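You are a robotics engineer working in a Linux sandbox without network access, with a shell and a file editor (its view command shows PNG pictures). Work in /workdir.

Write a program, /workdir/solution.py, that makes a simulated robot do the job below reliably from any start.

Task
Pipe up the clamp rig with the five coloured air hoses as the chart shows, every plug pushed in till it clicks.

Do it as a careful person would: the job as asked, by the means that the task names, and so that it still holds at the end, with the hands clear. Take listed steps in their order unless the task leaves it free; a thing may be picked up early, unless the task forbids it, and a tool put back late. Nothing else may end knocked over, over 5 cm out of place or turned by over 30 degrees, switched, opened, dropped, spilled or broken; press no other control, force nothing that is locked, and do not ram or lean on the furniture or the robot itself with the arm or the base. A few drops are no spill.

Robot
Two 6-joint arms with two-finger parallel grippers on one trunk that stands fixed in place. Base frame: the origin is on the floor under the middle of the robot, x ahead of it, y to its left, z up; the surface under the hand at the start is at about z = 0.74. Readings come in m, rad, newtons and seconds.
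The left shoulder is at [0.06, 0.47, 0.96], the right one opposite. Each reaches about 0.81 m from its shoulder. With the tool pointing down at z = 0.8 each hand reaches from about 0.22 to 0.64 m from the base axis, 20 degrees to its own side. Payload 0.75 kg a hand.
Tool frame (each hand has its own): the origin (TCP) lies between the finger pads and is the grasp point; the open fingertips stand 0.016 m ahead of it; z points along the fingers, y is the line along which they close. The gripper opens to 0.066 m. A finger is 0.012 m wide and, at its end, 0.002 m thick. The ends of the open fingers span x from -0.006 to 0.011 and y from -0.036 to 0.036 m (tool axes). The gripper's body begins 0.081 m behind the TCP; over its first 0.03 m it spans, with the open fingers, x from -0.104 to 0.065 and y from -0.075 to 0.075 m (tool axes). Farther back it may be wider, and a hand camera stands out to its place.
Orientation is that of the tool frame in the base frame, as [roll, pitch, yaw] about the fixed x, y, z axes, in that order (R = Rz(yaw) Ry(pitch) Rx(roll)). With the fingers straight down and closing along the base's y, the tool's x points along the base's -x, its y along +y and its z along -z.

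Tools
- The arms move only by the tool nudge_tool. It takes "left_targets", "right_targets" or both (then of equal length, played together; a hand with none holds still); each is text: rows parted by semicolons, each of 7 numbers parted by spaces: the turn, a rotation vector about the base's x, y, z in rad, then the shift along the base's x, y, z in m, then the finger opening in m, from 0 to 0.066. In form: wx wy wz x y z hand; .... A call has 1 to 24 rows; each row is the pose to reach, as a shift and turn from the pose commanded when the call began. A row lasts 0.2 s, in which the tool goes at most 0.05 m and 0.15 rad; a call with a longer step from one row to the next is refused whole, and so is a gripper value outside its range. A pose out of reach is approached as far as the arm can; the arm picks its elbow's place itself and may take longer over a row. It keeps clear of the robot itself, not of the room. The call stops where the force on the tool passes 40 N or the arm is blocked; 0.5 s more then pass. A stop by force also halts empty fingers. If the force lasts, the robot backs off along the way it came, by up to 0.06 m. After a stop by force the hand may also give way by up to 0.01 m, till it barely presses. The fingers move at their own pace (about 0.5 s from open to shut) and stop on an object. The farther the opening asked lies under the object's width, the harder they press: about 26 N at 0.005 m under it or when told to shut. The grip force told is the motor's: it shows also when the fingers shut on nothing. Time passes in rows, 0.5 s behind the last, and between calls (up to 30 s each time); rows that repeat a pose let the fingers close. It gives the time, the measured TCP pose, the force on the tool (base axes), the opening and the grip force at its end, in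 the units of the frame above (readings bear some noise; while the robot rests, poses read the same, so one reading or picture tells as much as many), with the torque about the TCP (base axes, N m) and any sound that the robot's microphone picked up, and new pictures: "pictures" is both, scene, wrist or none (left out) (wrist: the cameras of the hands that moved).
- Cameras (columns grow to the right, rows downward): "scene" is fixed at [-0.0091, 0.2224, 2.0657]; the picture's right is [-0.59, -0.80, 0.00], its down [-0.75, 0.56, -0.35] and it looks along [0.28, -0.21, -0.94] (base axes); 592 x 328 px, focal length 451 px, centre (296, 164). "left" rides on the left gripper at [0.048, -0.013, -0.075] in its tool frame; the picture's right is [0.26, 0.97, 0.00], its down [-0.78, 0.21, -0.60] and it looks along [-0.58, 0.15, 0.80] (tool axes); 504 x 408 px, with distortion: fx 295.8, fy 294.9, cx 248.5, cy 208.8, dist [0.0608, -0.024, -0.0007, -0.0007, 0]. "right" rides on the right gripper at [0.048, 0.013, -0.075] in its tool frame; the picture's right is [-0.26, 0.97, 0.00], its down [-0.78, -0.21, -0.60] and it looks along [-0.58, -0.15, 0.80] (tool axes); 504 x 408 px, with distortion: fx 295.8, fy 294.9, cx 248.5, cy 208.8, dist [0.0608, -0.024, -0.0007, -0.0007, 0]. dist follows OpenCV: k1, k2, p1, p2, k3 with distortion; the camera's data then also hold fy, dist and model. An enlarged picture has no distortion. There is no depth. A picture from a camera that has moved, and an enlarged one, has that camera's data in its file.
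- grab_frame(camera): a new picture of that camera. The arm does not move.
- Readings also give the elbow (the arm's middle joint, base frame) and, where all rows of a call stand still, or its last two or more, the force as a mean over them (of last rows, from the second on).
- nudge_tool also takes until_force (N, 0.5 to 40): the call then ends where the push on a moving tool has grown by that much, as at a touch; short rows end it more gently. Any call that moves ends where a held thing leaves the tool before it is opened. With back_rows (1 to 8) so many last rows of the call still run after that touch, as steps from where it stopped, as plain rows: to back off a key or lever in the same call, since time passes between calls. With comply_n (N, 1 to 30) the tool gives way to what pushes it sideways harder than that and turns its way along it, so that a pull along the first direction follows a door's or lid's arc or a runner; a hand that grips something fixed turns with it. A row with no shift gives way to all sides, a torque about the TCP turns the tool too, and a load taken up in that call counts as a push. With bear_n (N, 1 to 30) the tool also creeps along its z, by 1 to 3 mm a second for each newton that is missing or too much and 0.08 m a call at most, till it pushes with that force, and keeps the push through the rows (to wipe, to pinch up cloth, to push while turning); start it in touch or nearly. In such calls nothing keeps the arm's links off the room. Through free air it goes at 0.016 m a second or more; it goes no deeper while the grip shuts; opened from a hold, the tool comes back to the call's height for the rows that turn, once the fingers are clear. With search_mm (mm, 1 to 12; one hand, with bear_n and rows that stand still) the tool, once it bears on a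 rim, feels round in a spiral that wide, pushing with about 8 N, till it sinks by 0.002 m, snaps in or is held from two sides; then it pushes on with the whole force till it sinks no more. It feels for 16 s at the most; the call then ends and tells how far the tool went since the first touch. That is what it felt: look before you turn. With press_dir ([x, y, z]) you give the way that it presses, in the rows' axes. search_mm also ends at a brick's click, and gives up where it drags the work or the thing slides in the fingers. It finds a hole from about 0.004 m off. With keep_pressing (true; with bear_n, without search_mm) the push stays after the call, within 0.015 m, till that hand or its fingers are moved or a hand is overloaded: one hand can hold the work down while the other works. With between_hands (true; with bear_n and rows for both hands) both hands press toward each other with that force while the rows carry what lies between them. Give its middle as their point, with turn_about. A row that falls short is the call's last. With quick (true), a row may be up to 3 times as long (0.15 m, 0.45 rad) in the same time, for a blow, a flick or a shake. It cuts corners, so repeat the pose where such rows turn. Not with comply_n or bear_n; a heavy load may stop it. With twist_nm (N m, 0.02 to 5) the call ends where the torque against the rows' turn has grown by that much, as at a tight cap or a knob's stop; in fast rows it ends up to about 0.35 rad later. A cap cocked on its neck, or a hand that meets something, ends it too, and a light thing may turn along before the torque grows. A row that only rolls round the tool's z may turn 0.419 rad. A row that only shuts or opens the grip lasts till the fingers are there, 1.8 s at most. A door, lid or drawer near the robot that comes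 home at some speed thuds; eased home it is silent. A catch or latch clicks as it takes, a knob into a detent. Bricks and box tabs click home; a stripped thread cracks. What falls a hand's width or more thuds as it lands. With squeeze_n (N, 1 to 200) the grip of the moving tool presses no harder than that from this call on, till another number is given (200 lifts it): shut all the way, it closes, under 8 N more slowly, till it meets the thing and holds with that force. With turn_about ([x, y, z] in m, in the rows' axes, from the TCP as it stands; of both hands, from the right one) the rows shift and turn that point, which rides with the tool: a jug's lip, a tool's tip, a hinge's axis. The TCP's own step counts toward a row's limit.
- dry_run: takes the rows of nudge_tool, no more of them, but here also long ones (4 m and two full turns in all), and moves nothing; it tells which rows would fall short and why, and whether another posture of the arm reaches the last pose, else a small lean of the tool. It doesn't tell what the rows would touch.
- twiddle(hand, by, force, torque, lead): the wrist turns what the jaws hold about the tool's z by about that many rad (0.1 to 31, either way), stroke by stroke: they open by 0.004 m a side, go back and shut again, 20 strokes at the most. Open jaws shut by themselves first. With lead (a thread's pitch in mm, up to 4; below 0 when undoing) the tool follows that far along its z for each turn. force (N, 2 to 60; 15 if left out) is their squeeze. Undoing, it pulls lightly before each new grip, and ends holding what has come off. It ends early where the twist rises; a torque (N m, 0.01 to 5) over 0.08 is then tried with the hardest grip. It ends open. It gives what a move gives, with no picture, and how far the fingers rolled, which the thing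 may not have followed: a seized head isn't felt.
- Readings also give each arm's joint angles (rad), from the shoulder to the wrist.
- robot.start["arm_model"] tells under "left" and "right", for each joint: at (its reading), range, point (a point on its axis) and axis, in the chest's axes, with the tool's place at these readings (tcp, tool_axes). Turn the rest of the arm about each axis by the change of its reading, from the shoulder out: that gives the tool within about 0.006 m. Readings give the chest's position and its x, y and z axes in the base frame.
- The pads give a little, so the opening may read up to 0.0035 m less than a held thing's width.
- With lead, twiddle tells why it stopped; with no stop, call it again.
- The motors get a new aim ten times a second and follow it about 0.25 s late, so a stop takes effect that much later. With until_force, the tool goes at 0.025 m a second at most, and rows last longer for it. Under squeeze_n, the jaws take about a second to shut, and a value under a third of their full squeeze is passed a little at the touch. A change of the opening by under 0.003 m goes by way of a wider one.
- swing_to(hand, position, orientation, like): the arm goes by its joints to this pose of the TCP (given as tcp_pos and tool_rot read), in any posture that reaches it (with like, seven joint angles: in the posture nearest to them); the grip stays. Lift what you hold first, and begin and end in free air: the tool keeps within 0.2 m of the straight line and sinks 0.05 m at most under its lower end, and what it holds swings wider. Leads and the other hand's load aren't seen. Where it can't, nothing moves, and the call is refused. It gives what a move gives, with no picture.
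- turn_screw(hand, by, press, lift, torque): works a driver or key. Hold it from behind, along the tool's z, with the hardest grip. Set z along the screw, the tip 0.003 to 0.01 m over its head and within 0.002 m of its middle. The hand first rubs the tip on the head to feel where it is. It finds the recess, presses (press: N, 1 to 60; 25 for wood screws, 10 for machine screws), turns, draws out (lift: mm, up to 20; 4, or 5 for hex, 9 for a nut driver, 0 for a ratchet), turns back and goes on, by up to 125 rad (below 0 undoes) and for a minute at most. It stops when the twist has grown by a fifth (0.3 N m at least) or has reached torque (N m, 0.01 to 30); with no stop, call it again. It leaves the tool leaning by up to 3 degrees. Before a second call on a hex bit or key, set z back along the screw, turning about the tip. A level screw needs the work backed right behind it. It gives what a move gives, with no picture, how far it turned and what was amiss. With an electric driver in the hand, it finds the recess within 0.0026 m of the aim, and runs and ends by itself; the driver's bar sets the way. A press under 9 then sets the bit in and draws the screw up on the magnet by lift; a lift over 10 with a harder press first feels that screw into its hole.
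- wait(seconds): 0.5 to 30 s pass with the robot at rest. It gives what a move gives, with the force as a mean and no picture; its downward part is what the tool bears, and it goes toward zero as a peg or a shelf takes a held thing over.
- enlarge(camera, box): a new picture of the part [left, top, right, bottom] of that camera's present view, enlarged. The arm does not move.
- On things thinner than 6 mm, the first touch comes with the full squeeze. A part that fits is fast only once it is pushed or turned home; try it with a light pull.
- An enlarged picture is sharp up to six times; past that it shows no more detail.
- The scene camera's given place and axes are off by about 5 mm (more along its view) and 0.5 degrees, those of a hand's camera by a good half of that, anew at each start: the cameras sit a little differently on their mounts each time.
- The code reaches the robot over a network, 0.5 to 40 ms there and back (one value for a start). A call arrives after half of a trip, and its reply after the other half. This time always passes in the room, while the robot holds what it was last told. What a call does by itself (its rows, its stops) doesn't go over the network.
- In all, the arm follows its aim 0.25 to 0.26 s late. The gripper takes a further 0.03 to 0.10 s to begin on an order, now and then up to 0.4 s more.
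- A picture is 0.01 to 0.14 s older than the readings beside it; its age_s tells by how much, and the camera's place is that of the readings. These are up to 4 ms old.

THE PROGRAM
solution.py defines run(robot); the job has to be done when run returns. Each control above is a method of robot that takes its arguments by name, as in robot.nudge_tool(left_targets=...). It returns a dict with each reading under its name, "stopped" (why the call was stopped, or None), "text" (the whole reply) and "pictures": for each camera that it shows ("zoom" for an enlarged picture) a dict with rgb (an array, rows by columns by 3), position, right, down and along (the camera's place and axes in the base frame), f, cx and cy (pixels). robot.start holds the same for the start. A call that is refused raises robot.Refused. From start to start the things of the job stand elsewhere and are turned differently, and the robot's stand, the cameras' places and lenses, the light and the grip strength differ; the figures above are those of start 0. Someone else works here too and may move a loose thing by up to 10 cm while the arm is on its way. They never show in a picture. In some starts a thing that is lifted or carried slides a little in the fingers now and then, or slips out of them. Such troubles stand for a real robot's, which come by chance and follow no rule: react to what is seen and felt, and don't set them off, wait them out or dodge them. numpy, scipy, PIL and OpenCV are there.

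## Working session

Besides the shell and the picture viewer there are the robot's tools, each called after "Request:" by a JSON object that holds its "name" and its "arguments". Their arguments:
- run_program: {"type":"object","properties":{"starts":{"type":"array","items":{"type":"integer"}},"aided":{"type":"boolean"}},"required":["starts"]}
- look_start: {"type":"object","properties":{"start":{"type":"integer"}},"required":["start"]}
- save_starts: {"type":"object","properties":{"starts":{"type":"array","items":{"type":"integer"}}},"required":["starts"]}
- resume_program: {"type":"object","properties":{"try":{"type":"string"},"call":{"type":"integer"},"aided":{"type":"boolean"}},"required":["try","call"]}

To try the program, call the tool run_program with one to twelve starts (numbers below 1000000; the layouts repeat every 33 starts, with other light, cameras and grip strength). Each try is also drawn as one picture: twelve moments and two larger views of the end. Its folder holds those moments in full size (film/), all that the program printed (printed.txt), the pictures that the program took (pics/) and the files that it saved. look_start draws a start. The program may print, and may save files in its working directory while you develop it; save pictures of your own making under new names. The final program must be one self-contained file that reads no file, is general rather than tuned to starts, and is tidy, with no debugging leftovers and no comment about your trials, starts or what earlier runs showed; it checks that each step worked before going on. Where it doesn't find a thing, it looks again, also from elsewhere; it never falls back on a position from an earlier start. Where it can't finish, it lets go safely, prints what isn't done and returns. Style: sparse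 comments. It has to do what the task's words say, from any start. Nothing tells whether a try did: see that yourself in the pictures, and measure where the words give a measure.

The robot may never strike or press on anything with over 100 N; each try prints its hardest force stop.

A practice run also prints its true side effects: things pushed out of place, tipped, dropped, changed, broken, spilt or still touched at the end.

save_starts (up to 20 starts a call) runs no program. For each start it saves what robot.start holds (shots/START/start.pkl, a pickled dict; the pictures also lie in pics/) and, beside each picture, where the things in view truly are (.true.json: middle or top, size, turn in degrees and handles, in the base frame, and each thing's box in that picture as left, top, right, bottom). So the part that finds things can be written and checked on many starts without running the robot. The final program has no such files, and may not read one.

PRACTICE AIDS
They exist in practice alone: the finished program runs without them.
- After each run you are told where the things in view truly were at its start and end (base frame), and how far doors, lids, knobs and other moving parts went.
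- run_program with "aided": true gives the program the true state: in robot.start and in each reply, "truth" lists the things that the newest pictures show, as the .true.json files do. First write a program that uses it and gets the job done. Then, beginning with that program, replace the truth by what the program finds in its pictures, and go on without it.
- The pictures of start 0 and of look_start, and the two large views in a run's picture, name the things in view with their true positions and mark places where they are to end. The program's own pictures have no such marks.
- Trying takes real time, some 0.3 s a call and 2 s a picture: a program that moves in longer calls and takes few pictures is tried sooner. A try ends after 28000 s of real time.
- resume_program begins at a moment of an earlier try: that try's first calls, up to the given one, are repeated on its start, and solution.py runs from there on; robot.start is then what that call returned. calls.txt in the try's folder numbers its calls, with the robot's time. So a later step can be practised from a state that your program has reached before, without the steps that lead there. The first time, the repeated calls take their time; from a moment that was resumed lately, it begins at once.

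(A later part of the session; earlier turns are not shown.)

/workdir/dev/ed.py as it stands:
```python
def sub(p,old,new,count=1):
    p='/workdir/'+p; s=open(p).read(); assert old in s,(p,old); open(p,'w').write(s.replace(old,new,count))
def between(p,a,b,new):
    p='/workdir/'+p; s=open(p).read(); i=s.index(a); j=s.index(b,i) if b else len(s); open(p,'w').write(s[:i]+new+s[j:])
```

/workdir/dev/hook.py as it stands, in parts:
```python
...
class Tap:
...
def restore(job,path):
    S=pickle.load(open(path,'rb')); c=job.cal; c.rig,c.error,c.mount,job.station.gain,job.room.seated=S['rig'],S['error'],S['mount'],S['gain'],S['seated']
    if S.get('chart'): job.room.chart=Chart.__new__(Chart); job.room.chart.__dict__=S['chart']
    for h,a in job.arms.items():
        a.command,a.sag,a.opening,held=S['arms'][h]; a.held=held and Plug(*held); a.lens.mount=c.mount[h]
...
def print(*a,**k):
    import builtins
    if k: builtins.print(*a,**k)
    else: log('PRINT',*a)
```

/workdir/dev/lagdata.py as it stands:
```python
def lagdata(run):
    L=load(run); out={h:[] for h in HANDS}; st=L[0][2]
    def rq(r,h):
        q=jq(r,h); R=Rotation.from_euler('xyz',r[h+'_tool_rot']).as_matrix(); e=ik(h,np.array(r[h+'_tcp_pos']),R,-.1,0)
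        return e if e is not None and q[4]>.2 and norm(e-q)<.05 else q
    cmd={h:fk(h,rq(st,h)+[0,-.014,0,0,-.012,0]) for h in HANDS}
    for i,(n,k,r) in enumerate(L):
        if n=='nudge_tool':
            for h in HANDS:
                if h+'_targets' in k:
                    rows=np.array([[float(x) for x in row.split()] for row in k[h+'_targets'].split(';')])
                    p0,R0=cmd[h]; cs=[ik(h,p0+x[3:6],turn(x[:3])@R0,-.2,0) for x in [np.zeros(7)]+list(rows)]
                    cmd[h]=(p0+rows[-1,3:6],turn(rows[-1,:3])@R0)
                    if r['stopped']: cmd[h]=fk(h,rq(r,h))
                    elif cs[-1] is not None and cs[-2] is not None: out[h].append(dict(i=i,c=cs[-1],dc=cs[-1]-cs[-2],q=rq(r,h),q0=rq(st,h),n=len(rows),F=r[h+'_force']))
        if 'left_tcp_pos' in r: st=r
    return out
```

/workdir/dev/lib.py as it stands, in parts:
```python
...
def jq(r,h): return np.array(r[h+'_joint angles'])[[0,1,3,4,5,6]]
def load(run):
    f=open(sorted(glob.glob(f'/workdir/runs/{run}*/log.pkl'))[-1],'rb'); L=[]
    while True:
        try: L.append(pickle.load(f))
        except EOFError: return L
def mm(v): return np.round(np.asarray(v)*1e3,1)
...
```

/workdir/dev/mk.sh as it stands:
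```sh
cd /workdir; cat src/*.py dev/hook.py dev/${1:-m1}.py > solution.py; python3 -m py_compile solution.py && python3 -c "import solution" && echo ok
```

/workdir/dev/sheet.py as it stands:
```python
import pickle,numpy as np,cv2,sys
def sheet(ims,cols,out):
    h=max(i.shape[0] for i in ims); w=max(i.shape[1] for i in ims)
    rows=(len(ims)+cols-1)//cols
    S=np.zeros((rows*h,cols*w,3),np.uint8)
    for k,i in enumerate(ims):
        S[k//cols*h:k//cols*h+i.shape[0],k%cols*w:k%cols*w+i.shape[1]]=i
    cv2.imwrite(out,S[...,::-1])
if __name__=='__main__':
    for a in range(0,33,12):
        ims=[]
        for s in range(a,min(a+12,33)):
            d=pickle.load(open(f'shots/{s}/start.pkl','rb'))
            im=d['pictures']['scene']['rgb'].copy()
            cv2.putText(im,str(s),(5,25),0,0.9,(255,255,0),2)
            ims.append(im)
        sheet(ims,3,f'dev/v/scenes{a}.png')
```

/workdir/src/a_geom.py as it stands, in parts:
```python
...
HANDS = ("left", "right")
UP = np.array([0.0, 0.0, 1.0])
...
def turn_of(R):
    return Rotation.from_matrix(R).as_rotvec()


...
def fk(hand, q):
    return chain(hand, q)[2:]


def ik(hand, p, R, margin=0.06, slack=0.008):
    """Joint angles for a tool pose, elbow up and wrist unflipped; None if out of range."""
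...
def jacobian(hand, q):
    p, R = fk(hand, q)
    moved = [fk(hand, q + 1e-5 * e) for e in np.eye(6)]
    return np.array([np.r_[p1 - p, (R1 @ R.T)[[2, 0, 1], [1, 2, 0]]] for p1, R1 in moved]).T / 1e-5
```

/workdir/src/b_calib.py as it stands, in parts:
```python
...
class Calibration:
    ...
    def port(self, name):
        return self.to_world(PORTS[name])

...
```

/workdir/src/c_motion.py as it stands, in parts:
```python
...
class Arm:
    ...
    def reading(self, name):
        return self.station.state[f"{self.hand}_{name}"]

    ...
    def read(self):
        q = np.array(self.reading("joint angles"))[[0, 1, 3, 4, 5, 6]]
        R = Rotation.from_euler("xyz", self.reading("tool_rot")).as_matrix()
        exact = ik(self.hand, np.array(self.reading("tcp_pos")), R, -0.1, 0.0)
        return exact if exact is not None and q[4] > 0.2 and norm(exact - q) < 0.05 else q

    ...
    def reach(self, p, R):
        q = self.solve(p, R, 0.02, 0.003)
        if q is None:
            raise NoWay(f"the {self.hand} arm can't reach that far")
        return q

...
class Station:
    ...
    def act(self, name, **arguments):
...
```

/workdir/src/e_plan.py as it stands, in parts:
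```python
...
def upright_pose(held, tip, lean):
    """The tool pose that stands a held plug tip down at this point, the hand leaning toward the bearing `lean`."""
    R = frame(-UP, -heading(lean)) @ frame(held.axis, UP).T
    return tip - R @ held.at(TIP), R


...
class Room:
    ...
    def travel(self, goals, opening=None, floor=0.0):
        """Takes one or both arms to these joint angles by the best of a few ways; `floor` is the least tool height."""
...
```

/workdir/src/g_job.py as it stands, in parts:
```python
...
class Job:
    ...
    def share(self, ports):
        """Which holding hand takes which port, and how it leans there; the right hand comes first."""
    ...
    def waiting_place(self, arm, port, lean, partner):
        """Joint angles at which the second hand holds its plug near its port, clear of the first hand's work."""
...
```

```bash
cd /workdir; python3 - <<'E'
exec(open('/workdir/dev/ed.py').read())
sub('dev/lagdata.py',"        if n=='nudge_tool':","        if n=='swing_to': cmd[k['hand']]=(np.array(k['position']),Rotation.from_euler('xyz',k['orientation']).as_matrix())\n        if n=='nudge_tool':")
E
cat > dev/t20.py <<'E'
exec(open('/workdir/dev/lib.py').read()); exec(open('/workdir/dev/lagdata.py').read())
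D=lagdata('016_start15')
for h,lo,hi in (('right',74,89),('left',523,547)):
    for d in D[h]:
        if lo<=d['i']<=hi: print(h[0],d['i'],d['n'],' '.join(f"{(d['q']-d['q0'])[j]*1e3:6.1f}/{(d['c']-d['q'])[j]*1e3:5.1f}" for j in range(6)))
    print(np.round(d['q'],2))
E
python3 dev/t20.py; grep -l search_mm dev/*.py; grep -h "search_mm\|bear_n" dev/e*.py | cut -c1-220
```

```text
r 75 16   11.8/ -3.3  730.0/ -2.1   17.7/ -4.9 -1007.4/ -8.2 -1460.7/ -0.8  713.3/  6.6
r 76 3   -5.0/ -2.0   47.1/ -5.0   -2.0/ -9.0  -91.9/ -3.9  -26.0/  1.3   96.9/  4.8
r 78 3    1.3/  2.7   20.3/ -5.9    4.5/  2.8  -53.9/-16.7  -10.6/ -3.0   65.6/ 14.6
r 80 2    2.7/  2.0    5.8/ -3.8   16.7/ -1.9  -50.6/ -0.7  -12.0/ -0.1   49.8/ -0.2
r 81 1    1.0/ -0.9   11.1/ -8.6   -3.4/ -6.6   -5.5/-13.7    2.4/ -6.3    7.1/  7.5
r 82 1   -0.5/  0.7   -1.6/-44.5    3.7/-13.6  -40.5/ 17.7  -10.1/  2.8   34.5/-19.2
r 83 1    0.5/ -0.4    0.2/-47.8   -2.0/ -8.0   47.6/ -0.5    3.1/  4.9  -43.1/ -0.5
r 84 1    0.0/  0.1    0.0/-50.3   -0.5/ -9.4  -21.4/ -6.5    3.0/  6.7   25.2/  2.5
r 85 1   -0.2/  0.4   -0.7/-51.9    0.3/-10.3    0.8/ -2.3    0.4/  9.1   -2.3/  5.1
r 86 1    0.2/ -0.1   -0.5/-13.7    0.3/-10.3   -5.3/  5.2    5.5/  2.7   12.1/ -9.6
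r 87 1   -0.3/  0.5    3.3/-11.8   -1.2/ -5.3   10.9/  0.0    0.9/  2.7   -7.3/  5.6
r 88 1    0.4/ -0.3    0.6/ -9.1   -0.9/ -5.5   -0.4/ 11.2    1.4/  2.2    9.2/ -6.8
r 89 1    0.1/  0.0    1.8/ -4.6   -0.0/ -3.0   20.3/  5.6    0.2/  4.2   -3.0/  1.3
[ 1.06  0.38  1.65  0.5   0.39 -0.86]
l 523 3   -2.6/  0.7   25.5/ -3.8   -7.3/-18.5    2.8/  3.6   -7.7/  3.3    6.9/ -4.0
l 524 1    0.5/  0.6    8.5/ -7.4   -4.5/ -6.0    8.2/-14.2    0.2/ -8.5   -9.9/  6.2
l 525 1   -0.7/  1.7   -1.7/-39.9    1.3/-11.8  -13.9/ -4.4  -11.0/ -1.2    5.3/  2.2
l 526 1    0.8/  0.3    1.0/-42.3   -3.3/ -7.2   22.4/-11.0    6.9/  2.7  -14.2/  8.9
l 527 1   -0.8/  1.8   -1.2/-42.2   -0.8/ -9.7   -3.1/-21.9   -0.6/  5.2    3.7/ 18.7
l 528 1    0.6/  0.4    0.8/ -5.5   -2.5/ -8.0   -4.9/-14.4    1.9/  2.0    5.1/ 10.8
l 529 1   -0.6/  1.6    5.6/ -4.5    3.6/-10.7   -1.8/  2.7   -2.2/  2.9   15.9/ -3.7
l 530 1   -0.3/  1.3    0.9/ -1.8    2.7/ -9.7   -5.9/ 10.7   -1.5/  3.0   10.2/-14.6
l 531 1    0.5/  0.5    0.7/ -1.6   -0.6/ -6.5   -1.7/  6.4    1.6/ -0.1    1.1/ -5.6
l 532 1   -0.1/  1.1    0.8/  4.0   -1.9/ -1.7    3.3/ 17.4    0.8/ -2.3   -2.1/ -2.1
l 533 4   -0.6/  1.6  -50.1/-51.4   -3.3/-13.5   69.2/ -4.0   24.4/  1.6  -99.4/ -2.4
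l 534 1    3.8/  2.5    0.1/-51.5    4.3/  2.3  -18.1/-14.2   -2.5/ -5.7   13.2/ 10.3
l 536 3    0.5/  2.0   12.3/ -6.6   17.1/ -5.6  -63.3/  2.6  -17.3/  1.8   72.0/ -4.5
l 538 2   -0.8/ -1.2   20.8/ -4.9  -11.2/-19.2    3.8/  3.8    2.9/  8.4    3.2/ -4.4
l 539 1    0.1/ -0.0   11.7/ -6.9   -1.1/-10.0  -12.3/-10.2    8.5/  1.8   13.0/  3.6
l 540 1   -0.6/  0.7   -1.1/-31.1   -4.5/ -6.7   -1.1/-19.6   -1.9/ -2.2  -10.2/ 19.1
l 541 1    0.2/ -0.2   -0.2/-31.3   -4.2/ -7.0   -7.5/ -1.6   -1.7/ -4.0    7.0/  0.6
l 542 1    0.2/ -0.2    1.5/-13.8   -3.2/ -8.0   27.3/ -7.0   -0.1/  1.2  -18.7/  2.7
l 543 1    0.2/ -0.2    4.3/-10.4   -0.0/-11.2   -1.2/ -4.8    6.0/  0.6    5.2/  3.1
l 544 1   -0.0/  0.0    6.0/ -9.2   -2.7/ -8.6    4.7/ -8.7    0.5/ -1.3   -2.5/  4.3
l 545 1   -0.3/  0.3    0.6/ -3.8    0.4/-11.6   -5.0/ -1.0   -1.6/ -1.2    2.0/ -0.2
l 546 1   -1.1/  1.1    1.1/  1.5   -3.2/ -4.6    5.8/  6.8   -1.7/ -0.9   -2.4/  4.7
l 547 1   -1.4/  1.4    0.2/  8.1   -2.4/ -1.9   10.0/ 23.3   -0.7/ -1.8    5.3/ -2.7
[0.91 0.02 1.27 0.13 1.93 0.89]
```

```bash
cd /workdir; cat > dev/t20.py <<'E'
exec(open('/workdir/dev/lib.py').read()); exec(open('/workdir/dev/lagdata.py').read())
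D=lagdata('016_start15'); L=load('016_start15')
for h,lo,hi in (('left',536,547),):
    for d in D[h]:
        if lo<=d['i']<=hi: r=L[d['i']][2]; print(d['i'],r['t'],'raw',jq(r,h),'ik',mm(d['q']),'cmd',mm(d['c']),r[h+'_tcp_pos'],r[h+'_tool_rot'])
print(L[540][2]['text'][:1500])
E
python3 dev/t20.py; cat dev/e7.py dev/e8.py | cut -c1-200 | head -50
```

```text
536 665.2 raw [ 1.21   0.843  1.251 -1.246  0.576  1.676] ik [ 1209.7   840.2  1255.  -1250.6   576.2  1681.9] cmd [ 1211.7   833.6  1249.4 -1248.    578.   1677.5] [0.3866, -0.1025, 0.8518] [-3.059, 0.964, 2.712]
538 666.4 raw [ 1.208  0.862  1.241 -1.244  0.578  1.681] ik [ 1208.9   861.   1243.7 -1246.8   579.2  1685.1] cmd [ 1207.7   856.1  1224.6 -1243.    587.5  1680.7] [0.3874, -0.1022, 0.8423] [-3.065, 0.955, 2.714]
539 667.1 raw [ 1.21   0.874  1.241 -1.258  0.586  1.695] ik [ 1209.    872.7  1242.6 -1259.1   587.7  1698.1] cmd [ 1208.9   865.8  1232.6 -1269.3   589.5  1701.7] [0.3885, -0.1002, 0.8363] [-3.081, 0.955, 2.709]
540 667.8 raw [ 1.208  0.874  1.236 -1.258  0.586  1.686] ik [ 1208.3   871.6  1238.1 -1260.2   585.8  1687.9] cmd [ 1209.    840.6  1231.4 -1279.9   583.6  1707. ] [0.3892, -0.1016, 0.8388] [-3.088, 0.96, 2.696]
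541 668.6 raw [ 1.208  0.874  1.23  -1.264  0.583  1.691] ik [ 1208.5   871.4  1234.  -1267.7   584.1  1694.9] cmd [ 1208.3   840.1  1226.9 -1269.2   580.1  1695.5] [0.3897, -0.1033, 0.8412] [-3.079, 0.967, 2.702]
542 669.3 raw [ 1.208  0.874  1.23  -1.241  0.583  1.676] ik [ 1208.7   872.9  1230.8 -1240.3   584.   1676.3] cmd [ 1208.5   859.1  1222.8 -1247.3   585.2  1679. ] [0.3884, -0.103, 0.839] [-3.074, 0.953, 2.709]
543 670.0 raw [ 1.208  0.878  1.229 -1.239  0.59   1.679] ik [ 1208.9   877.1  1230.8 -1241.5   590.   1681.5] cmd [ 1208.8   866.7  1219.6 -1246.3   590.6  1684.5] [0.3888, -0.1016, 0.8364] [-3.079, 0.951, 2.712]
544 670.8 raw [ 1.21   0.885  1.227 -1.236  0.59   1.677] ik [ 1208.9   883.1  1228.1 -1236.8   590.5  1679. ] cmd [ 1208.9   873.9  1219.5 -1245.5   589.2  1683.3] [0.3886, -0.1013, 0.8331] [-3.082, 0.946, 2.711]
545 671.5 raw [ 1.21   0.885  1.225 -1.237  0.59   1.677] ik [ 1208.6   883.7  1228.5 -1241.8   588.9  1681. ] cmd [ 1208.9   879.9  1216.8 -1242.7   587.8  1680.8] [0.3888, -0.1015, 0.833] [-3.084, 0.948, 2.707]
546 672.2 raw [ 1.208  0.887  1.223 -1.234  0.588  1.677] ik [ 1207.5   884.8  1225.2 -1235.9   587.3  1678.6] cmd [ 1208.6   886.3  1220.7 -1229.1   586.3  1683.3] [0.3892, -0.1019, 0.833] [-3.077, 0.946, 2.714]
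547 672.9 raw [ 1.206  0.887  1.22  -1.222  0.586  1.679] ik [ 1206.2   885.   1222.8 -1226.    586.5  1683.9] cmd [ 1207.5   893.1  1220.9 -1202.7   584.8  1681.3] [0.3896, -0.1018, 0.8329] [-3.056, 0.941, 2.74]
t: 667.8
left_tcp_pos: [0.3892, -0.1016, 0.8388]
left_tool_rot: [-3.088, 0.96, 2.696]
left_force: [-2.5, 5.2, -0.9]
left_ft_torque: [0.06, -0.07, 0.11]
left_width: 0.0132
left_finger_force: 32.0
left_joint angles: [1.208, 0.874, 0.0, 1.236, -1.258, 0.586, 1.686]
left_elbow: [0.1514, 0.2168, 1.1045]
right_tcp_pos: [0.2958, -0.3995, 1.0698]
right_tool_rot: [3.109, 0.026, 3.1]
right_force: [1.8, -0.6, 0.1]
right_ft_torque: [0.05, 0.02, 0.01]
right_width: 0.066
right_finger_force: 0.0
right_joint angles: [0.271, -0.394, 0.0, 1.934, 0.024, 1.569, 0.311]
right_elbow: [0.0006, -0.4841, 1.2602]
left joints allow a turn about the tool's z of: [4.712, -1.222]
chest position: [0.0, 0.0002, 0.9599]
chest axes: [[1.0, 0.0, 0.0], [0.0, 1.0, 0.0], [0.0, 0.0, 1.0]]
def tr(r,col):
    for t in r.get('truth',[]):
        if t['name']==col+' hose plug': log('   true',t['centre'],t['yaw'],t['tilt'])
def run(robot):
    st=Station(Tap(robot)); cal=st.cal; D='/workdir/runs/009_start15/'
    cal.rig,cal.error,cal.mount,st.gain=pickle.load(open(D+'cal.pkl','rb'))
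    arm=st.arms['right']; arm.command,arm.sag,g2,R2=pickle.load(open(D+'arm.pkl','rb'))
    arm.opening=0; g2=g2+[-.0035,-.0015,0]
    arm.settle(g2+UP*.012,R2); log(arm.settle(g2+UP*.002,R2,.0007)); arm.look()
    for i in range(14):
        r=st.act('nudge_tool',right_targets='0 0 0 0 0 -0.002 0;0 0 0 0 0 -0.004 0',pictures='wrist')
        log(mm(arm.pose()[0]-g2),arm.reading('force'),arm.width,[(t['centre'],t['tilt']) for t in r['truth'] if t['name']=='yellow hose plug'][:1])
        if 'click' in r['text']: log(r['text'][-300:],{k:v for k,v in r.items() if not k.startswith(('left','right','pict','text','truth'))}); break
    tr(st.act('grab_frame',camera='scene'),'yellow'); arm.look()
    arm.rebase(); arm.grip(.03); arm.move(g2-R2[:,2]*.08); arm.look(); tr(st.act('grab_frame',camera='scene'),'yellow')
    st.act('enlarge',camera='scene',box=[200,90,400,230])
def run(robot):
    st=Station(Tap(robot)); cal=st.cal; D='/workdir/runs/009_start15/'
    cal.rig,cal.error,cal.mount,st.gain=pickle.load(open(D+'cal.pkl','rb'))
    arm=st.arms['right']; arm.command,arm.sag,g2,R2=pickle.load(open(D+'arm.pkl','rb'))
    arm.opening=0; g2=g2+[-.003,-.0003,0]
    arm.settle(g2+UP*.016,R2); arm.move(g2+UP*.006,R2,step=.005); log(mm(arm.pose()[0]-g2)); arm.look(cal.port('2'),3)
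    soft=1/np.array([43,230,227,10,37,10.])
    sag=arm.sag.copy(); learn=arm.learn; arm.learn=lambda *a:None
    F=0; z=.006
    for i in range(22):
        z=max(z-.002,(arm.pose()[0]-g2)[2]-.002)
        q=arm.solve(g2+UP*z,R2)
        arm.sag=sag+soft*(jacobian('right',q).T@[0,0,-F,0,0,0])
        z0=arm.pose()[0][2]
        r=arm.follow([q],pictures='wrist')
        log(F,mm(z),mm(arm.pose()[0]-g2),arm.reading('force'),arm.width,mm(arm.command-arm.read()),[(t['centre'],t['tilt']) for t in r['truth'] if t['name']=='yellow hose plug'][:1])
        if 'click' in r['text']: log(r['text'][-300:],{k:v for k,v in r.items() if not k.startswith(('left','right','pict','text','truth'))}); break
        if z0-arm.pose()[0][2]<.0007: F+=3
    arm.look(cal.port('2'),3)
    arm.sag=sag; arm.follow([arm.read()]); arm.grip(.03); arm.move(arm.pose()[0]-R2[:,2]*.08); arm.look()
    st.act('enlarge',camera='scene',box=[200,90,400,230])
```

```bash
cd /workdir; cat > dev/t22.py <<'E'
exec(open('/workdir/dev/lib.py').read()); exec(open('/workdir/dev/lagdata.py').read())
import matplotlib
E
cat > dev/t22.py <<'E'
exec(open('/workdir/dev/lib.py').read()); exec(open('/workdir/dev/lagdata.py').read())
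out={}
for run in ('016_start15','016_start8'):
    D=lagdata(run); L=load(run)
    for h in HANDS:
        rows=[]
        for d in D[h]:
            r=L[d['i']][2]
            if d['i']<8: continue
            q=jq(r,h); prev=[x for _,_,x in L[max(0,d['i']-5):d['i']] if 'left_tcp_pos' in x][-1]
            J=jacobian(h,q); tau=-J.T@np.r_[r[h+'_force'],r[h+'_ft_torque']]
            rows.append(dict(d,raw=q,raw0=jq(prev,h),tau=tau,J=J,p=np.array(r[h+'_tcp_pos']),w=r[h+'_width']))
        out[run,h]=rows
pickle.dump(out,open('/workdir/dev/lag.pkl','wb'))
for key,rows in out.items():
    E=np.array([x['c']-x['raw'] for x in rows]); T=np.array([x['tau'] for x in rows]); G=np.array([x['J'][2] for x in rows]); G2=np.array([x['J'][2]-.1*np.cross(x['J'][3:].T,fk(key[1],x['raw'])[1][:,2])[:,2] for x in rows])
    ok=np.abs(E).max(1)<.09; print(key,ok.sum(),'ik-raw sd',mm(np.std([x['q']-x['raw'] for x in rows],0)),'mean',mm(np.mean([x['q']-x['raw'] for x in rows],0)),'fk-pos sd',mm(np.std([x['p']-fk(key[1],x['raw'])[0] for x in rows],0)))
    for j in range(6):
        A=np.c_[E,G[:,j],G2[:,j],np.ones(len(E))][ok]; c=least_squares(lambda c:(A@c-T[ok,j]),np.zeros(9),loss='soft_l1',f_scale=.2).x; print(' ',j,np.round(c,1),'res',round(np.median(np.abs(A@c-T[ok,j])),3))
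E
python3 dev/t22.py
```

```text
('016_start15', 'left') 750 ik-raw sd [0.6 0.8 1.3 2.3 1.3 2.2] mean [ 0.1 -1.5  2.  -1.6  0.   2.2] fk-pos sd [0.3 0.3 0.4]
  0 [ 69.1  17.8 -19.4  10.7  -2.5  34.4   0.1   0.    0.4] res 0.495
  1 [ 66.6  98.5 117.4 105.1  -6.6  53.6  -6.4   3.6   1.2] res 0.461
  2 [ 92.4  20.6 166.5  70.3  10.3 -12.6  -9.6  15.6   2.5] res 0.63
  3 [     16.9       3.8      22.9      33.8       4.2      17.3   73241.9 -146707.        0.2] res 0.147
  4 [     54.9     -31.7      64.6       5.6      67.2     -29.2 -434965.7  871241.8      -0.9] res 0.366
  5 [    -4.1     -0.6     -1.8      4.1     -1.7      4.  195853.7 -75443.2     -0. ] res 0.032
('016_start15', 'right') 209 ik-raw sd [0.7 0.8 1.1 3.1 1.2 3.1] mean [ 0.  -1.5  2.2  1.2 -0.5 -0.3] fk-pos sd [0.3 0.3 0.4]
  0 [ 71.3  -6.5   9.5  11.    7.5  15.4 -61.7   0.   -0.2] res 0.344
  1 [ 31.  109.2 197.7 -18.3 100.7 -18.2 -15.9  17.3   3.3] res 0.688
  2 [-81.9  17.5 261.  -22.7 126.7  22.5 -10.3  13.7   1.7] res 0.715
  3 [     6.5      0.8     -1.3     43.      11.3     31.5 -98639.  197571.3     -0.1] res 0.135
  4 [   -14.3    -32.6     97.       7.9     70.7     19.6 -97546.8 195384.8     -0.6] res 0.317
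  5 [    0.2    -0.1    -0.1     4.3     0.9     3.5 48860.2 19456.8     0. ] res 0.03
('016_start8', 'left') 486 ik-raw sd [0.7 0.8 1.1 2.3 1.5 2.2] mean [-0.  -1.4  2.1 -0.8 -0.1  1.5] fk-pos sd [0.3 0.3 0.4]
  0 [25.3  2.1 -2.8 -1.7 -4.8  5.5  0.   0.  -0. ] res 0.342
  1 [ 28.3 124.  126.8  41.6  -5.9   8.1 -11.4  14.2   3.5] res 0.642
  2 [-10.6  44.7 243.7  11.8  40.9 -33.6 -12.3  16.9   2. ] res 0.734
  3 [    17.1      2.1      6.3     33.       3.6     16.4 -71250.8 142711.3     -0.1] res 0.17
  4 [    -28.6     -29.3      79.4      14.6      78.6      16.6 -281145.9  563131.5      -0.6] res 0.34
  5 [    -1.2     -0.3      0.2      2.3      0.6      1.7 -32805.9  34340.5     -0. ] res 0.03
('016_start8', 'right') 272 ik-raw sd [0.7 0.8 1.1 2.6 1.3 2.6] mean [-0.  -1.4  2.   0.  -0.4  0.7] fk-pos sd [0.3 0.3 0.4]
  0 [  0.9  -2.6  -1.1   2.    3.2   7.2 -12.   -0.   -0.1] res 0.275
  1 [ -8.3  94.3  89.6 -14.2  -8.2 -24.9 -16.2  17.8   2.4] res 0.807
  2 [ 23.7  38.4 100.1   7.2  30.7   8.3 -19.3  13.2  -1.9] res 1.288
  3 [     4.5      2.3     -0.8      6.5     -3.3      6.8  15791.5 -31633.6      0.1] res 0.174
  4 [     -10.9      -24.4       52.8      -12.5       40.3      -22.5 -2642020.8  5291986.        -2.6] res 0.561
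  5 [   -0.7     0.3    -0.6     1.2    -0.4     1.6  5473.3 -7156.8     0. ] res 0.032
```

```bash
cd /workdir; cat > dev/e9.py <<'E'
def run(robot):
    job=Job(Tap(robot)); restore(job,'/workdir/runs/016_start15/state74.pkl'); st=job.station
    a=job.arms['right']; plan=job.share('SP'); arm,port,lean=plan[0]
    job.room.travel({arm:arm.reach(*upright_pose(arm.held,job.cal.port(port)+.06*UP,lean)),plan[1][0]:job.waiting_place(*plan[1],plan[0])})
    R_=[]
    def go(c,rows=1):
        p0,R0=fk(a.hand,a.command); p,R=fk(a.hand,c); a.command=c
        r=st.act('nudge_tool',right_targets=';'.join([" ".join(f"{x:.6f}" for x in (*turn_of(R@R0.T),*(p-p0),0))]*rows))
        R_.append((c.copy(),np.array(r['right_joint angles'])[[0,1,3,4,5,6]],np.array(r['right_tcp_pos']),r['right_force'],r['right_ft_torque'],rows))
    c0=a.command.copy(); go(c0,8)
    for j,step in enumerate((.002,.006,.004,.006,.004,.006)):
        for k in [1,2,3,4,5,5,4,3,2,1,0,-1,-2,-3,-4,-5,-6,-7,-8,-8,-7,-6,-5,-4,-3,-2,-1,0]:
            c=c0.copy(); c[j]+=k*step; go(c,8 if np.allclose(c,a.command) else 1)
    pickle.dump(R_,open('stairs.pkl','wb'))
E
ls runs/016_start15/*.pkl | head; sh dev/mk.sh e9
```

```text
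runs/016_start15/cal.pkl
runs/016_start15/log.pkl
runs/016_start15/state1076.pkl
runs/016_start15/state1150.pkl
runs/016_start15/state1152.pkl
runs/016_start15/state1154.pkl
runs/016_start15/state1158.pkl
runs/016_start15/state1166.pkl
runs/016_start15/state1167.pkl
runs/016_start15/state1175.pkl
ok
```

Request:
{"name": "resume_program", "arguments": {"try": "016_start15", "call": 74, "aided": true}}

```text
start 15: the program ran to its end; ended at 283 s after 172 calls; force stops 0; side effects: ar red hose a is still touched; ar red hose b is still touched; picture: runs/017_start15/film.png
truly, at the start (base frame, m): red air hose middle [0.378, -0.298, 0.744]; red hose plug middle [0.276, -0.342, 0.747], turned -167.0 degrees; red hose plug middle [0.267, -0.301, 0.747], turned -167.0 degrees; blue air hose middle [0.512, 0.275, 0.744]; blue hose plug middle [0.4, 0.264, 0.747], turned 174.0 degrees; blue hose plug middle [0.404, 0.306, 0.747], turned 176.0 degrees; yellow air hose middle [0.428, -0.464, 0.744]; yellow hose plug middle [0.323, -0.422, 0.747], turned 147.0 degrees; yellow hose plug middle [0.346, -0.387, 0.747], turned 148.0 degrees; green air hose middle [0.385, 0.165, 0.744]; green hose plug middle [0.274, 0.192, 0.747], turned 145.0 degrees; green hose plug middle [0.299, 0.226, 0.747], turned 144.0 degrees; white air hose middle [0.317, -0.069, 0.744]; white hose plug middle [0.284, 0.038, 0.747], turned 95.0 degrees; white hose plug middle [0.325, 0.042, 0.747], turned 97.0 degrees
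truly, at the end (base frame, m): red air hose middle [0.502, 0.075, 0.998]; red hose plug middle [0.515, 0.016, 0.862], turned 15.0 degrees; red hose plug middle [0.458, 0.164, 0.94], turned 1.0 degrees; blue air hose middle [0.512, 0.275, 0.744]; blue hose plug middle [0.4, 0.264, 0.747], turned 174.0 degrees; blue hose plug middle [0.404, 0.306, 0.747], turned 176.0 degrees; yellow air hose middle [0.428, -0.464, 0.744]; yellow hose plug middle [0.323, -0.422, 0.747], turned 147.0 degrees; yellow hose plug middle [0.346, -0.387, 0.747], turned 148.0 degrees; green air hose middle [0.385, 0.165, 0.744]; green hose plug middle [0.274, 0.192, 0.747], turned 145.0 degrees; green hose plug middle [0.299, 0.226, 0.747], turned 144.0 degrees; white air hose middle [0.317, -0.069, 0.744]; white hose plug middle [0.284, 0.038, 0.747], turned 96.0 degrees; white hose plug middle [0.325, 0.043, 0.747], turned 97.0 degrees; hose chart middle [0.804, -0.112, 0.873], turned -96.0 degrees
```

```bash
cd /workdir; cat > dev/plot.py <<'E'
def plot(series,w=400,h=260,title='',lim=None):
    im=np.full((h,w,3),255,np.uint8); cols=[(200,0,0),(0,150,0),(0,0,220),(200,130,0),(160,0,160),(0,160,160)]
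    X=np.concatenate([s[0] for s in series]); Y=np.concatenate([s[1] for s in series])
    x0,x1,y0,y1=lim or (X.min(),X.max()+1e-9,Y.min(),Y.max()+1e-9)
    f=lambda x,y:np.c_[10+(np.asarray(x)-x0)/(x1-x0)*(w-20),h-10-(np.asarray(y)-y0)/(y1-y0)*(h-30)].astype(np.int32)
    cv2.polylines(im,[f([x0,x1],[0,0]),f([0,0],[y0,y1])],False,(190,190,190))
    for k,(x,y) in enumerate(series):
        cv2.polylines(im,[f(x,y)],False,cols[k%6],1,cv2.LINE_AA)
        for p in f(x,y): cv2.circle(im,tuple(map(int,p)),2,cols[k%6],-1)
    cv2.putText(im,f"{title} x {x0:.0f}..{x1:.0f} y {y0:.1f}..{y1:.1f}",(4,12),0,.42,(0,0,0)); return im
E
cat > dev/t23.py <<'E'
exec(open('/workdir/dev/lib.py').read()); exec(open('/workdir/dev/plot.py').read())
R=pickle.load(open('/workdir/runs/017_start15/stairs.pkl','rb')); C=np.array([r[0] for r in R]); Q=np.array([r[1] for r in R])
print(np.round(Q[0],3),mm(C[0]-Q[0])); ims=[]
for j in range(6):
    s=slice(28*j,28*j+29); ims.append(plot([(1e3*(C[s,j]-C[0,j]),1e3*(Q[s,k]-Q[28*j,k])) for k in range(6)],title=f'cmd q{j+1}'))
sheet(ims,3,'/workdir/dev/v/s.png')
E
python3 dev/t23.py
```

```text
[ 0.939  0.756  1.236 -0.901  0.555  1.244] [ -0.4  -4.7 -21.9   2.3  -0.7  -5.1]
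```

View /workdir/dev/v/s.png

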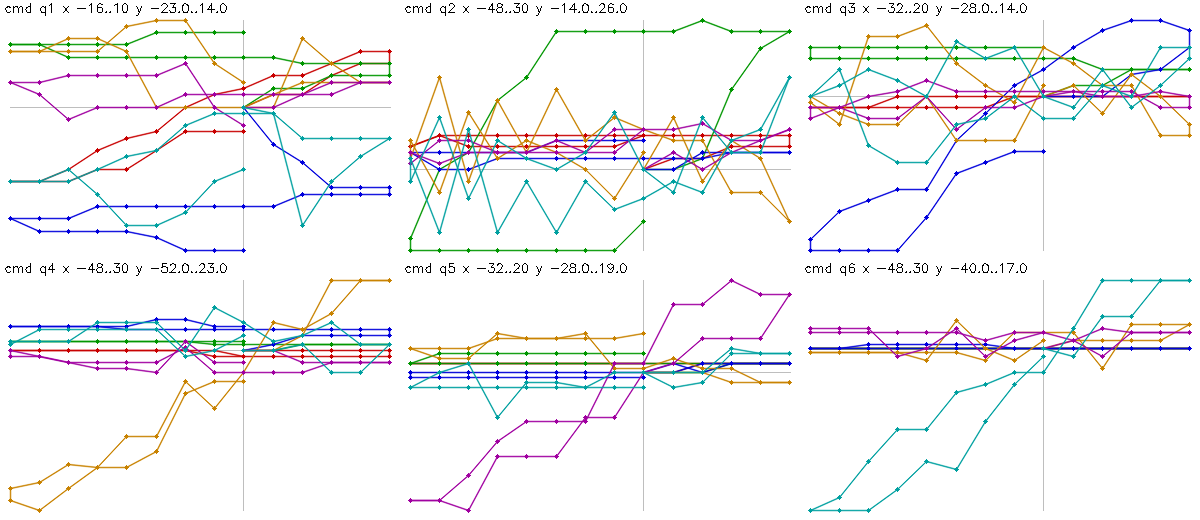

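```bash
cd /workdir; cat > dev/e9.py <<'E'
def run(robot):
    job=Job(Tap(robot)); restore(job,'/workdir/runs/016_start15/state74.pkl'); st=job.station
    a=job.arms['right']; plan=job.share('SP'); arm,port,lean=plan[0]
    job.room.travel({arm:arm.reach(*upright_pose(arm.held,job.cal.port(port)+.08*UP,lean)),plan[1][0]:job.waiting_place(*plan[1],plan[0])})
    R_=[]
    def rec(r,tag): R_.append((tag,a.command.copy(),np.array(r['right_joint angles'])[[0,1,3,4,5,6]],np.array(r['right_tcp_pos']),r['t'],r['right_force']))
    def go(d,tag,rows=1,**k):
        p0,R0=fk(a.hand,a.command); a.command=ik(a.hand,p0+d,R0)
        rec(st.act('nudge_tool',right_targets=';'.join([" ".join(f"{x:.6f}" for x in (0,0,0,*d,0))]*rows),**k),tag)
    def sw(d,tag):
        p0,R0=fk(a.hand,a.command); a.command=ik(a.hand,p0+d,R0)
        rec(st.act('swing_to',hand='right',position=(p0+d).tolist(),orientation=Rotation.from_matrix(R0).as_euler('xyz').tolist(),like=list(a.reading('joint angles'))),tag)
    for i in range(4): rec(st.act('wait',seconds=.7),'wait')
    for i in range(8): go(np.zeros(3),'zero')
    for i in range(10): go(np.array([0,0,-.002]),'down')
    for i in range(4): go(np.zeros(3),'zero')
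    for i in range(10): sw(np.array([0,0,-.002]),'swing')
    for i in range(8): go(np.array([0,0,-.002]),'down4',4)
    pickle.dump(R_,open('stairs.pkl','wb'))
E
sh dev/mk.sh e9
```

```text
ok
```

Request:
{"name": "resume_program", "arguments": {"try": "016_start15", "call": 74, "aided": true}}

```text
start 15: the program ran to its end; ended at 180 s after 47 calls; force stops 0; side effects: ar red hose a is still touched; ar red hose b is still touched; ar red hose a does not stay where it was left; picture: runs/018_start15/film.png
truly, at the start (base frame, m): red air hose middle [0.378, -0.298, 0.744]; red hose plug middle [0.276, -0.342, 0.747], turned -167.0 degrees; red hose plug middle [0.267, -0.301, 0.747], turned -167.0 degrees; blue air hose middle [0.512, 0.275, 0.744]; blue hose plug middle [0.4, 0.264, 0.747], turned 174.0 degrees; blue hose plug middle [0.404, 0.306, 0.747], turned 176.0 degrees; yellow air hose middle [0.428, -0.464, 0.744]; yellow hose plug middle [0.323, -0.422, 0.747], turned 147.0 degrees; yellow hose plug middle [0.346, -0.387, 0.747], turned 148.0 degrees; green air hose middle [0.385, 0.165, 0.744]; green hose plug middle [0.274, 0.192, 0.747], turned 145.0 degrees; green hose plug middle [0.299, 0.226, 0.747], turned 144.0 degrees; white air hose middle [0.317, -0.069, 0.744]; white hose plug middle [0.284, 0.038, 0.747], turned 95.0 degrees; white hose plug middle [0.325, 0.042, 0.747], turned 97.0 degrees
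truly, at the end (base frame, m): red air hose middle [0.503, 0.072, 0.981]; red hose plug middle [0.516, 0.017, 0.838], turned 21.0 degrees; red hose plug middle [0.458, 0.164, 0.936], turned 1.0 degrees; blue air hose middle [0.512, 0.275, 0.744]; blue hose plug middle [0.4, 0.264, 0.747], turned 174.0 degrees; blue hose plug middle [0.404, 0.306, 0.747], turned 176.0 degrees; yellow air hose middle [0.428, -0.464, 0.744]; yellow hose plug middle [0.323, -0.422, 0.747], turned 147.0 degrees; yellow hose plug middle [0.346, -0.387, 0.747], turned 148.0 degrees; green air hose middle [0.385, 0.165, 0.744]; green hose plug middle [0.274, 0.192, 0.747], turned 145.0 degrees; green hose plug middle [0.299, 0.226, 0.747], turned 144.0 degrees; white air hose middle [0.317, -0.069, 0.744]; white hose plug middle [0.284, 0.038, 0.747], turned 96.0 degrees; white hose plug middle [0.325, 0.043, 0.747], turned 97.0 degrees; hose chart middle [0.804, -0.112, 0.873], turned -96.0 degrees
```

```bash
cd /workdir && ls && ls runs dev src && wc -l src/*.py && cat dev/e9.py && cat dev/mk.sh && cat dev/hook.py
```

```text
__pycache__
dev
pics
runs
shots
solution.py
src
start0
dev:
ba.pkl
base.py
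cal0.pkl
cal13.pkl
cal8.pkl
e1.py
e2.py
e3.py
e4.py
e5.py
e6.py
e7.py
e8.py
e9.py
ed.py
hook.py
kin.py
lag.pkl
lagdata.py
lg.sh
lib.py
m1.py
mk.sh
plot.py
rg.sh
rings.py
sh.py
sheet.py
sub.py
sv.py
t1.py
t10.py
t12.py
t13.py
t14.py
t15.py
t16.py
t17.py
t18.py
t19.py
t2.py
t20.py
t21.py
t22.py
t23.py
t3.py
t4.py
t5.py
t6.py
t7.py
t8.py
t9.py
v

runs:
002_start1
004_start0
005_start15
005_start25
006_start15
007_start0
007_start13
007_start8
008_start13
009_start15
010_start15
011_start15
012_start15
013_start0
013_start15
013_start8
014_start0
014_start15
014_start8
015_start0
015_start15
015_start8
016_start0
016_start15
016_start8
017_start15
018_start15

src:
a_geom.py
b_calib.py
c_motion.py
d_plugs.py
e_plan.py
f_survey.py
g_job.py
  115 src/a_geom.py
  268 src/b_calib.py
  250 src/c_motion.py
  246 src/d_plugs.py
  210 src/e_plan.py
  129 src/f_survey.py
  336 src/g_job.py
 1554 total
def run(robot):
    job=Job(Tap(robot)); restore(job,'/workdir/runs/016_start15/state74.pkl'); st=job.station
    a=job.arms['right']; plan=job.share('SP'); arm,port,lean=plan[0]
    job.room.travel({arm:arm.reach(*upright_pose(arm.held,job.cal.port(port)+.08*UP,lean)),plan[1][0]:job.waiting_place(*plan[1],plan[0])})
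    R_=[]
    def rec(r,tag): R_.append((tag,a.command.copy(),np.array(r['right_joint angles'])[[0,1,3,4,5,6]],np.array(r['right_tcp_pos']),r['t'],r['right_force']))
    def go(d,tag,rows=1,**k):
        p0,R0=fk(a.hand,a.command); a.command=ik(a.hand,p0+d,R0)
        rec(st.act('nudge_tool',right_targets=';'.join([" ".join(f"{x:.6f}" for x in (0,0,0,*d,0))]*rows),**k),tag)
    def sw(d,tag):
        p0,R0=fk(a.hand,a.command); a.command=ik(a.hand,p0+d,R0)
        rec(st.act('swing_to',hand='right',position=(p0+d).tolist(),orientation=Rotation.from_matrix(R0).as_euler('xyz').tolist(),like=list(a.reading('joint angles'))),tag)
    for i in range(4): rec(st.act('wait',seconds=.7),'wait')
    for i in range(8): go(np.zeros(3),'zero')
    for i in range(10): go(np.array([0,0,-.002]),'down')
    for i in range(4): go(np.zeros(3),'zero')
    for i in range(10): sw(np.array([0,0,-.002]),'swing')
    for i in range(8): go(np.array([0,0,-.002]),'down4',4)
    pickle.dump(R_,open('stairs.pkl','wb'))
cd /workdir; cat src/*.py dev/hook.py dev/${1:-m1}.py > solution.py; python3 -m py_compile solution.py && python3 -c "import solution" && echo ok


import pickle, time, traceback, functools
np.set_printoptions(precision=4,suppress=True,linewidth=220)
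LOG=[]; NOW={}
def log(*a):
    with open('log.txt','a') as f: print(f'[{len(LOG)-1}]',*a,file=f)
class Tap:
    def __init__(s,robot):
        s._r=robot; s.start=robot.start; s.Refused=robot.Refused; s.f=open('log.pkl','wb'); s.keep('start',{},robot.start)
    def keep(s,name,k,r):
        LOG.append(name); pickle.dump((name,k,r),s.f); s.f.flush()
        if r.get('pictures'): NOW['truth']=r.get('truth',[])
        if 't' in r: NOW['t']=r['t']
    def __getattr__(s,name):
        def call(**k):
            try: r=getattr(s._r,name)(**k)
            except s.Refused as e: log('REFUSED',name,e); raise
            s.keep(name,k,r)
            extra=[l for l in r['text'].split('\n') if not l.startswith(('left','right','chest','t:','taken','stops so far')) and 'f, cx and cy' not in l]
            if r.get('stopped') or extra: log('   reply',name,r.get('stopped'),str(extra)[:300])
            return r
        return call
def mm(v): return np.round(np.asarray(v)*1e3,1)
def dg(v): return np.round(np.degrees(v),1)
def vs_truth(p,col):
    T=[t for t in NOW.get('truth',[]) if t['name']==col+' hose plug']
    s=f"{mm(p.centre)} tilt {dg(np.arccos(-p.axis[2])):.0f} az {dg(np.arctan2(p.axis[1],p.axis[0])):.0f} s={p.score:.2f}"
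    if T:
        t=min(T,key=lambda t:norm(p.centre-t['centre'])); s+=f" err {mm(p.centre-t['centre'])} ttilt {t['tilt']}"
    return s
def wrap(owner,name,after=None,before=None):
    f=owner[name] if isinstance(owner,dict) else getattr(owner,name)
    def g(*a,**k):
        if before: before(*a,**k)
        r=f(*a,**k)
        if after: after(r,*a,**k)
        return r
    if isinstance(owner,dict): owner[name]=g
    else: setattr(owner,name,g)
def snap(job,what):
    c=job.cal; n=len(LOG)-1
    log('==',what,'t',NOW.get('t'),'cpu',round(time.process_time()))
    pickle.dump(dict(rig=c.rig,error=c.error,mount=c.mount,gain=job.station.gain,seated=job.room.seated,chart=getattr(job.room.chart,"__dict__",None),
        arms={h:(a.command,a.sag,a.opening,a.held and (a.held.centre,a.held.axis)) for h,a in job.arms.items()}),open(f'state{n}.pkl','wb'))
    pickle.dump((c.rig,c.error,c.mount,job.station.gain),open('cal.pkl','wb'))
def restore(job,path):
    S=pickle.load(open(path,'rb')); c=job.cal; c.rig,c.error,c.mount,job.station.gain,job.room.seated=S['rig'],S['error'],S['mount'],S['gain'],S['seated']
    if S.get('chart'): job.room.chart=Chart.__new__(Chart); job.room.chart.__dict__=S['chart']
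    for h,a in job.arms.items():
        a.command,a.sag,a.opening,held=S['arms'][h]; a.held=held and Plug(*held); a.lens.mount=c.mount[h]
def held_s(a): return f"tip {mm(a.held.at(TIP))} slant {dg(np.arctan2(a.held.axis[0],a.held.axis[2]))} y {dg(a.held.axis[1])} s={a.held.score:.2f} w={mm(a.width)}"
wrap(globals(),'find_plugs',lambda r,views,col,*a,**k: r and log('  find',col,len(views),*['| '+vs_truth(p,col) for p in r[:3]]))
wrap(globals(),'gauge_socket',lambda r,v,g: log('  socket',None if r is None else mm(r-g)))
wrap(Job,'refind',lambda r,j,v,col,p: log('  refind',vs_truth(r,col),'moved',mm(r.centre-p.centre)))
wrap(Job,'gauge_held',lambda r,j,a,col,*x: log('  held',a.hand,held_s(a),'|',vs_truth(a.held.placed(*a.pose()),col)))
wrap(Job,'take',lambda r,j,a,*x: log('  took',held_s(a),'F',a.reading('finger_force')),lambda j,a,col,p,side,slant,*x: log(' take',a.hand,'side',np.round(side,2),dg(slant)))
wrap(Job,'share',lambda r,*a: log(' share',[(x.hand,p,dg(l)) for x,p,l in r]))
for n in ('fetch','hand_over','insert'): wrap(Job,n,before=functools.partial(lambda n,j,*a: snap(j,(n,[x for x in a if not isinstance(x,Arm)])),n))
wrap(Job,'push',lambda r,j,a,s: log('  push ->',r,mm(a.tip-s),a.reading('force')))
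wrap(Job,'enter',lambda r,j,a,s: log('  enter ->',r,mm(a.tip-s),len(LOG)-NOW['n']),lambda j,a,s: NOW.update(socket=s,n=len(LOG)))
wrap(Arm,'steer',lambda r,a,p,d,f=0,*x: log('     tip',mm(a.tip-NOW['socket']),'asked',mm(d),'F',a.reading('force'),f))
wrap(Job,'recover',before=lambda j,t: snap(j,('recover',str(t))))
def print(*a,**k):
    import builtins
    if k: builtins.print(*a,**k)
    else: log('PRINT',*a)
```

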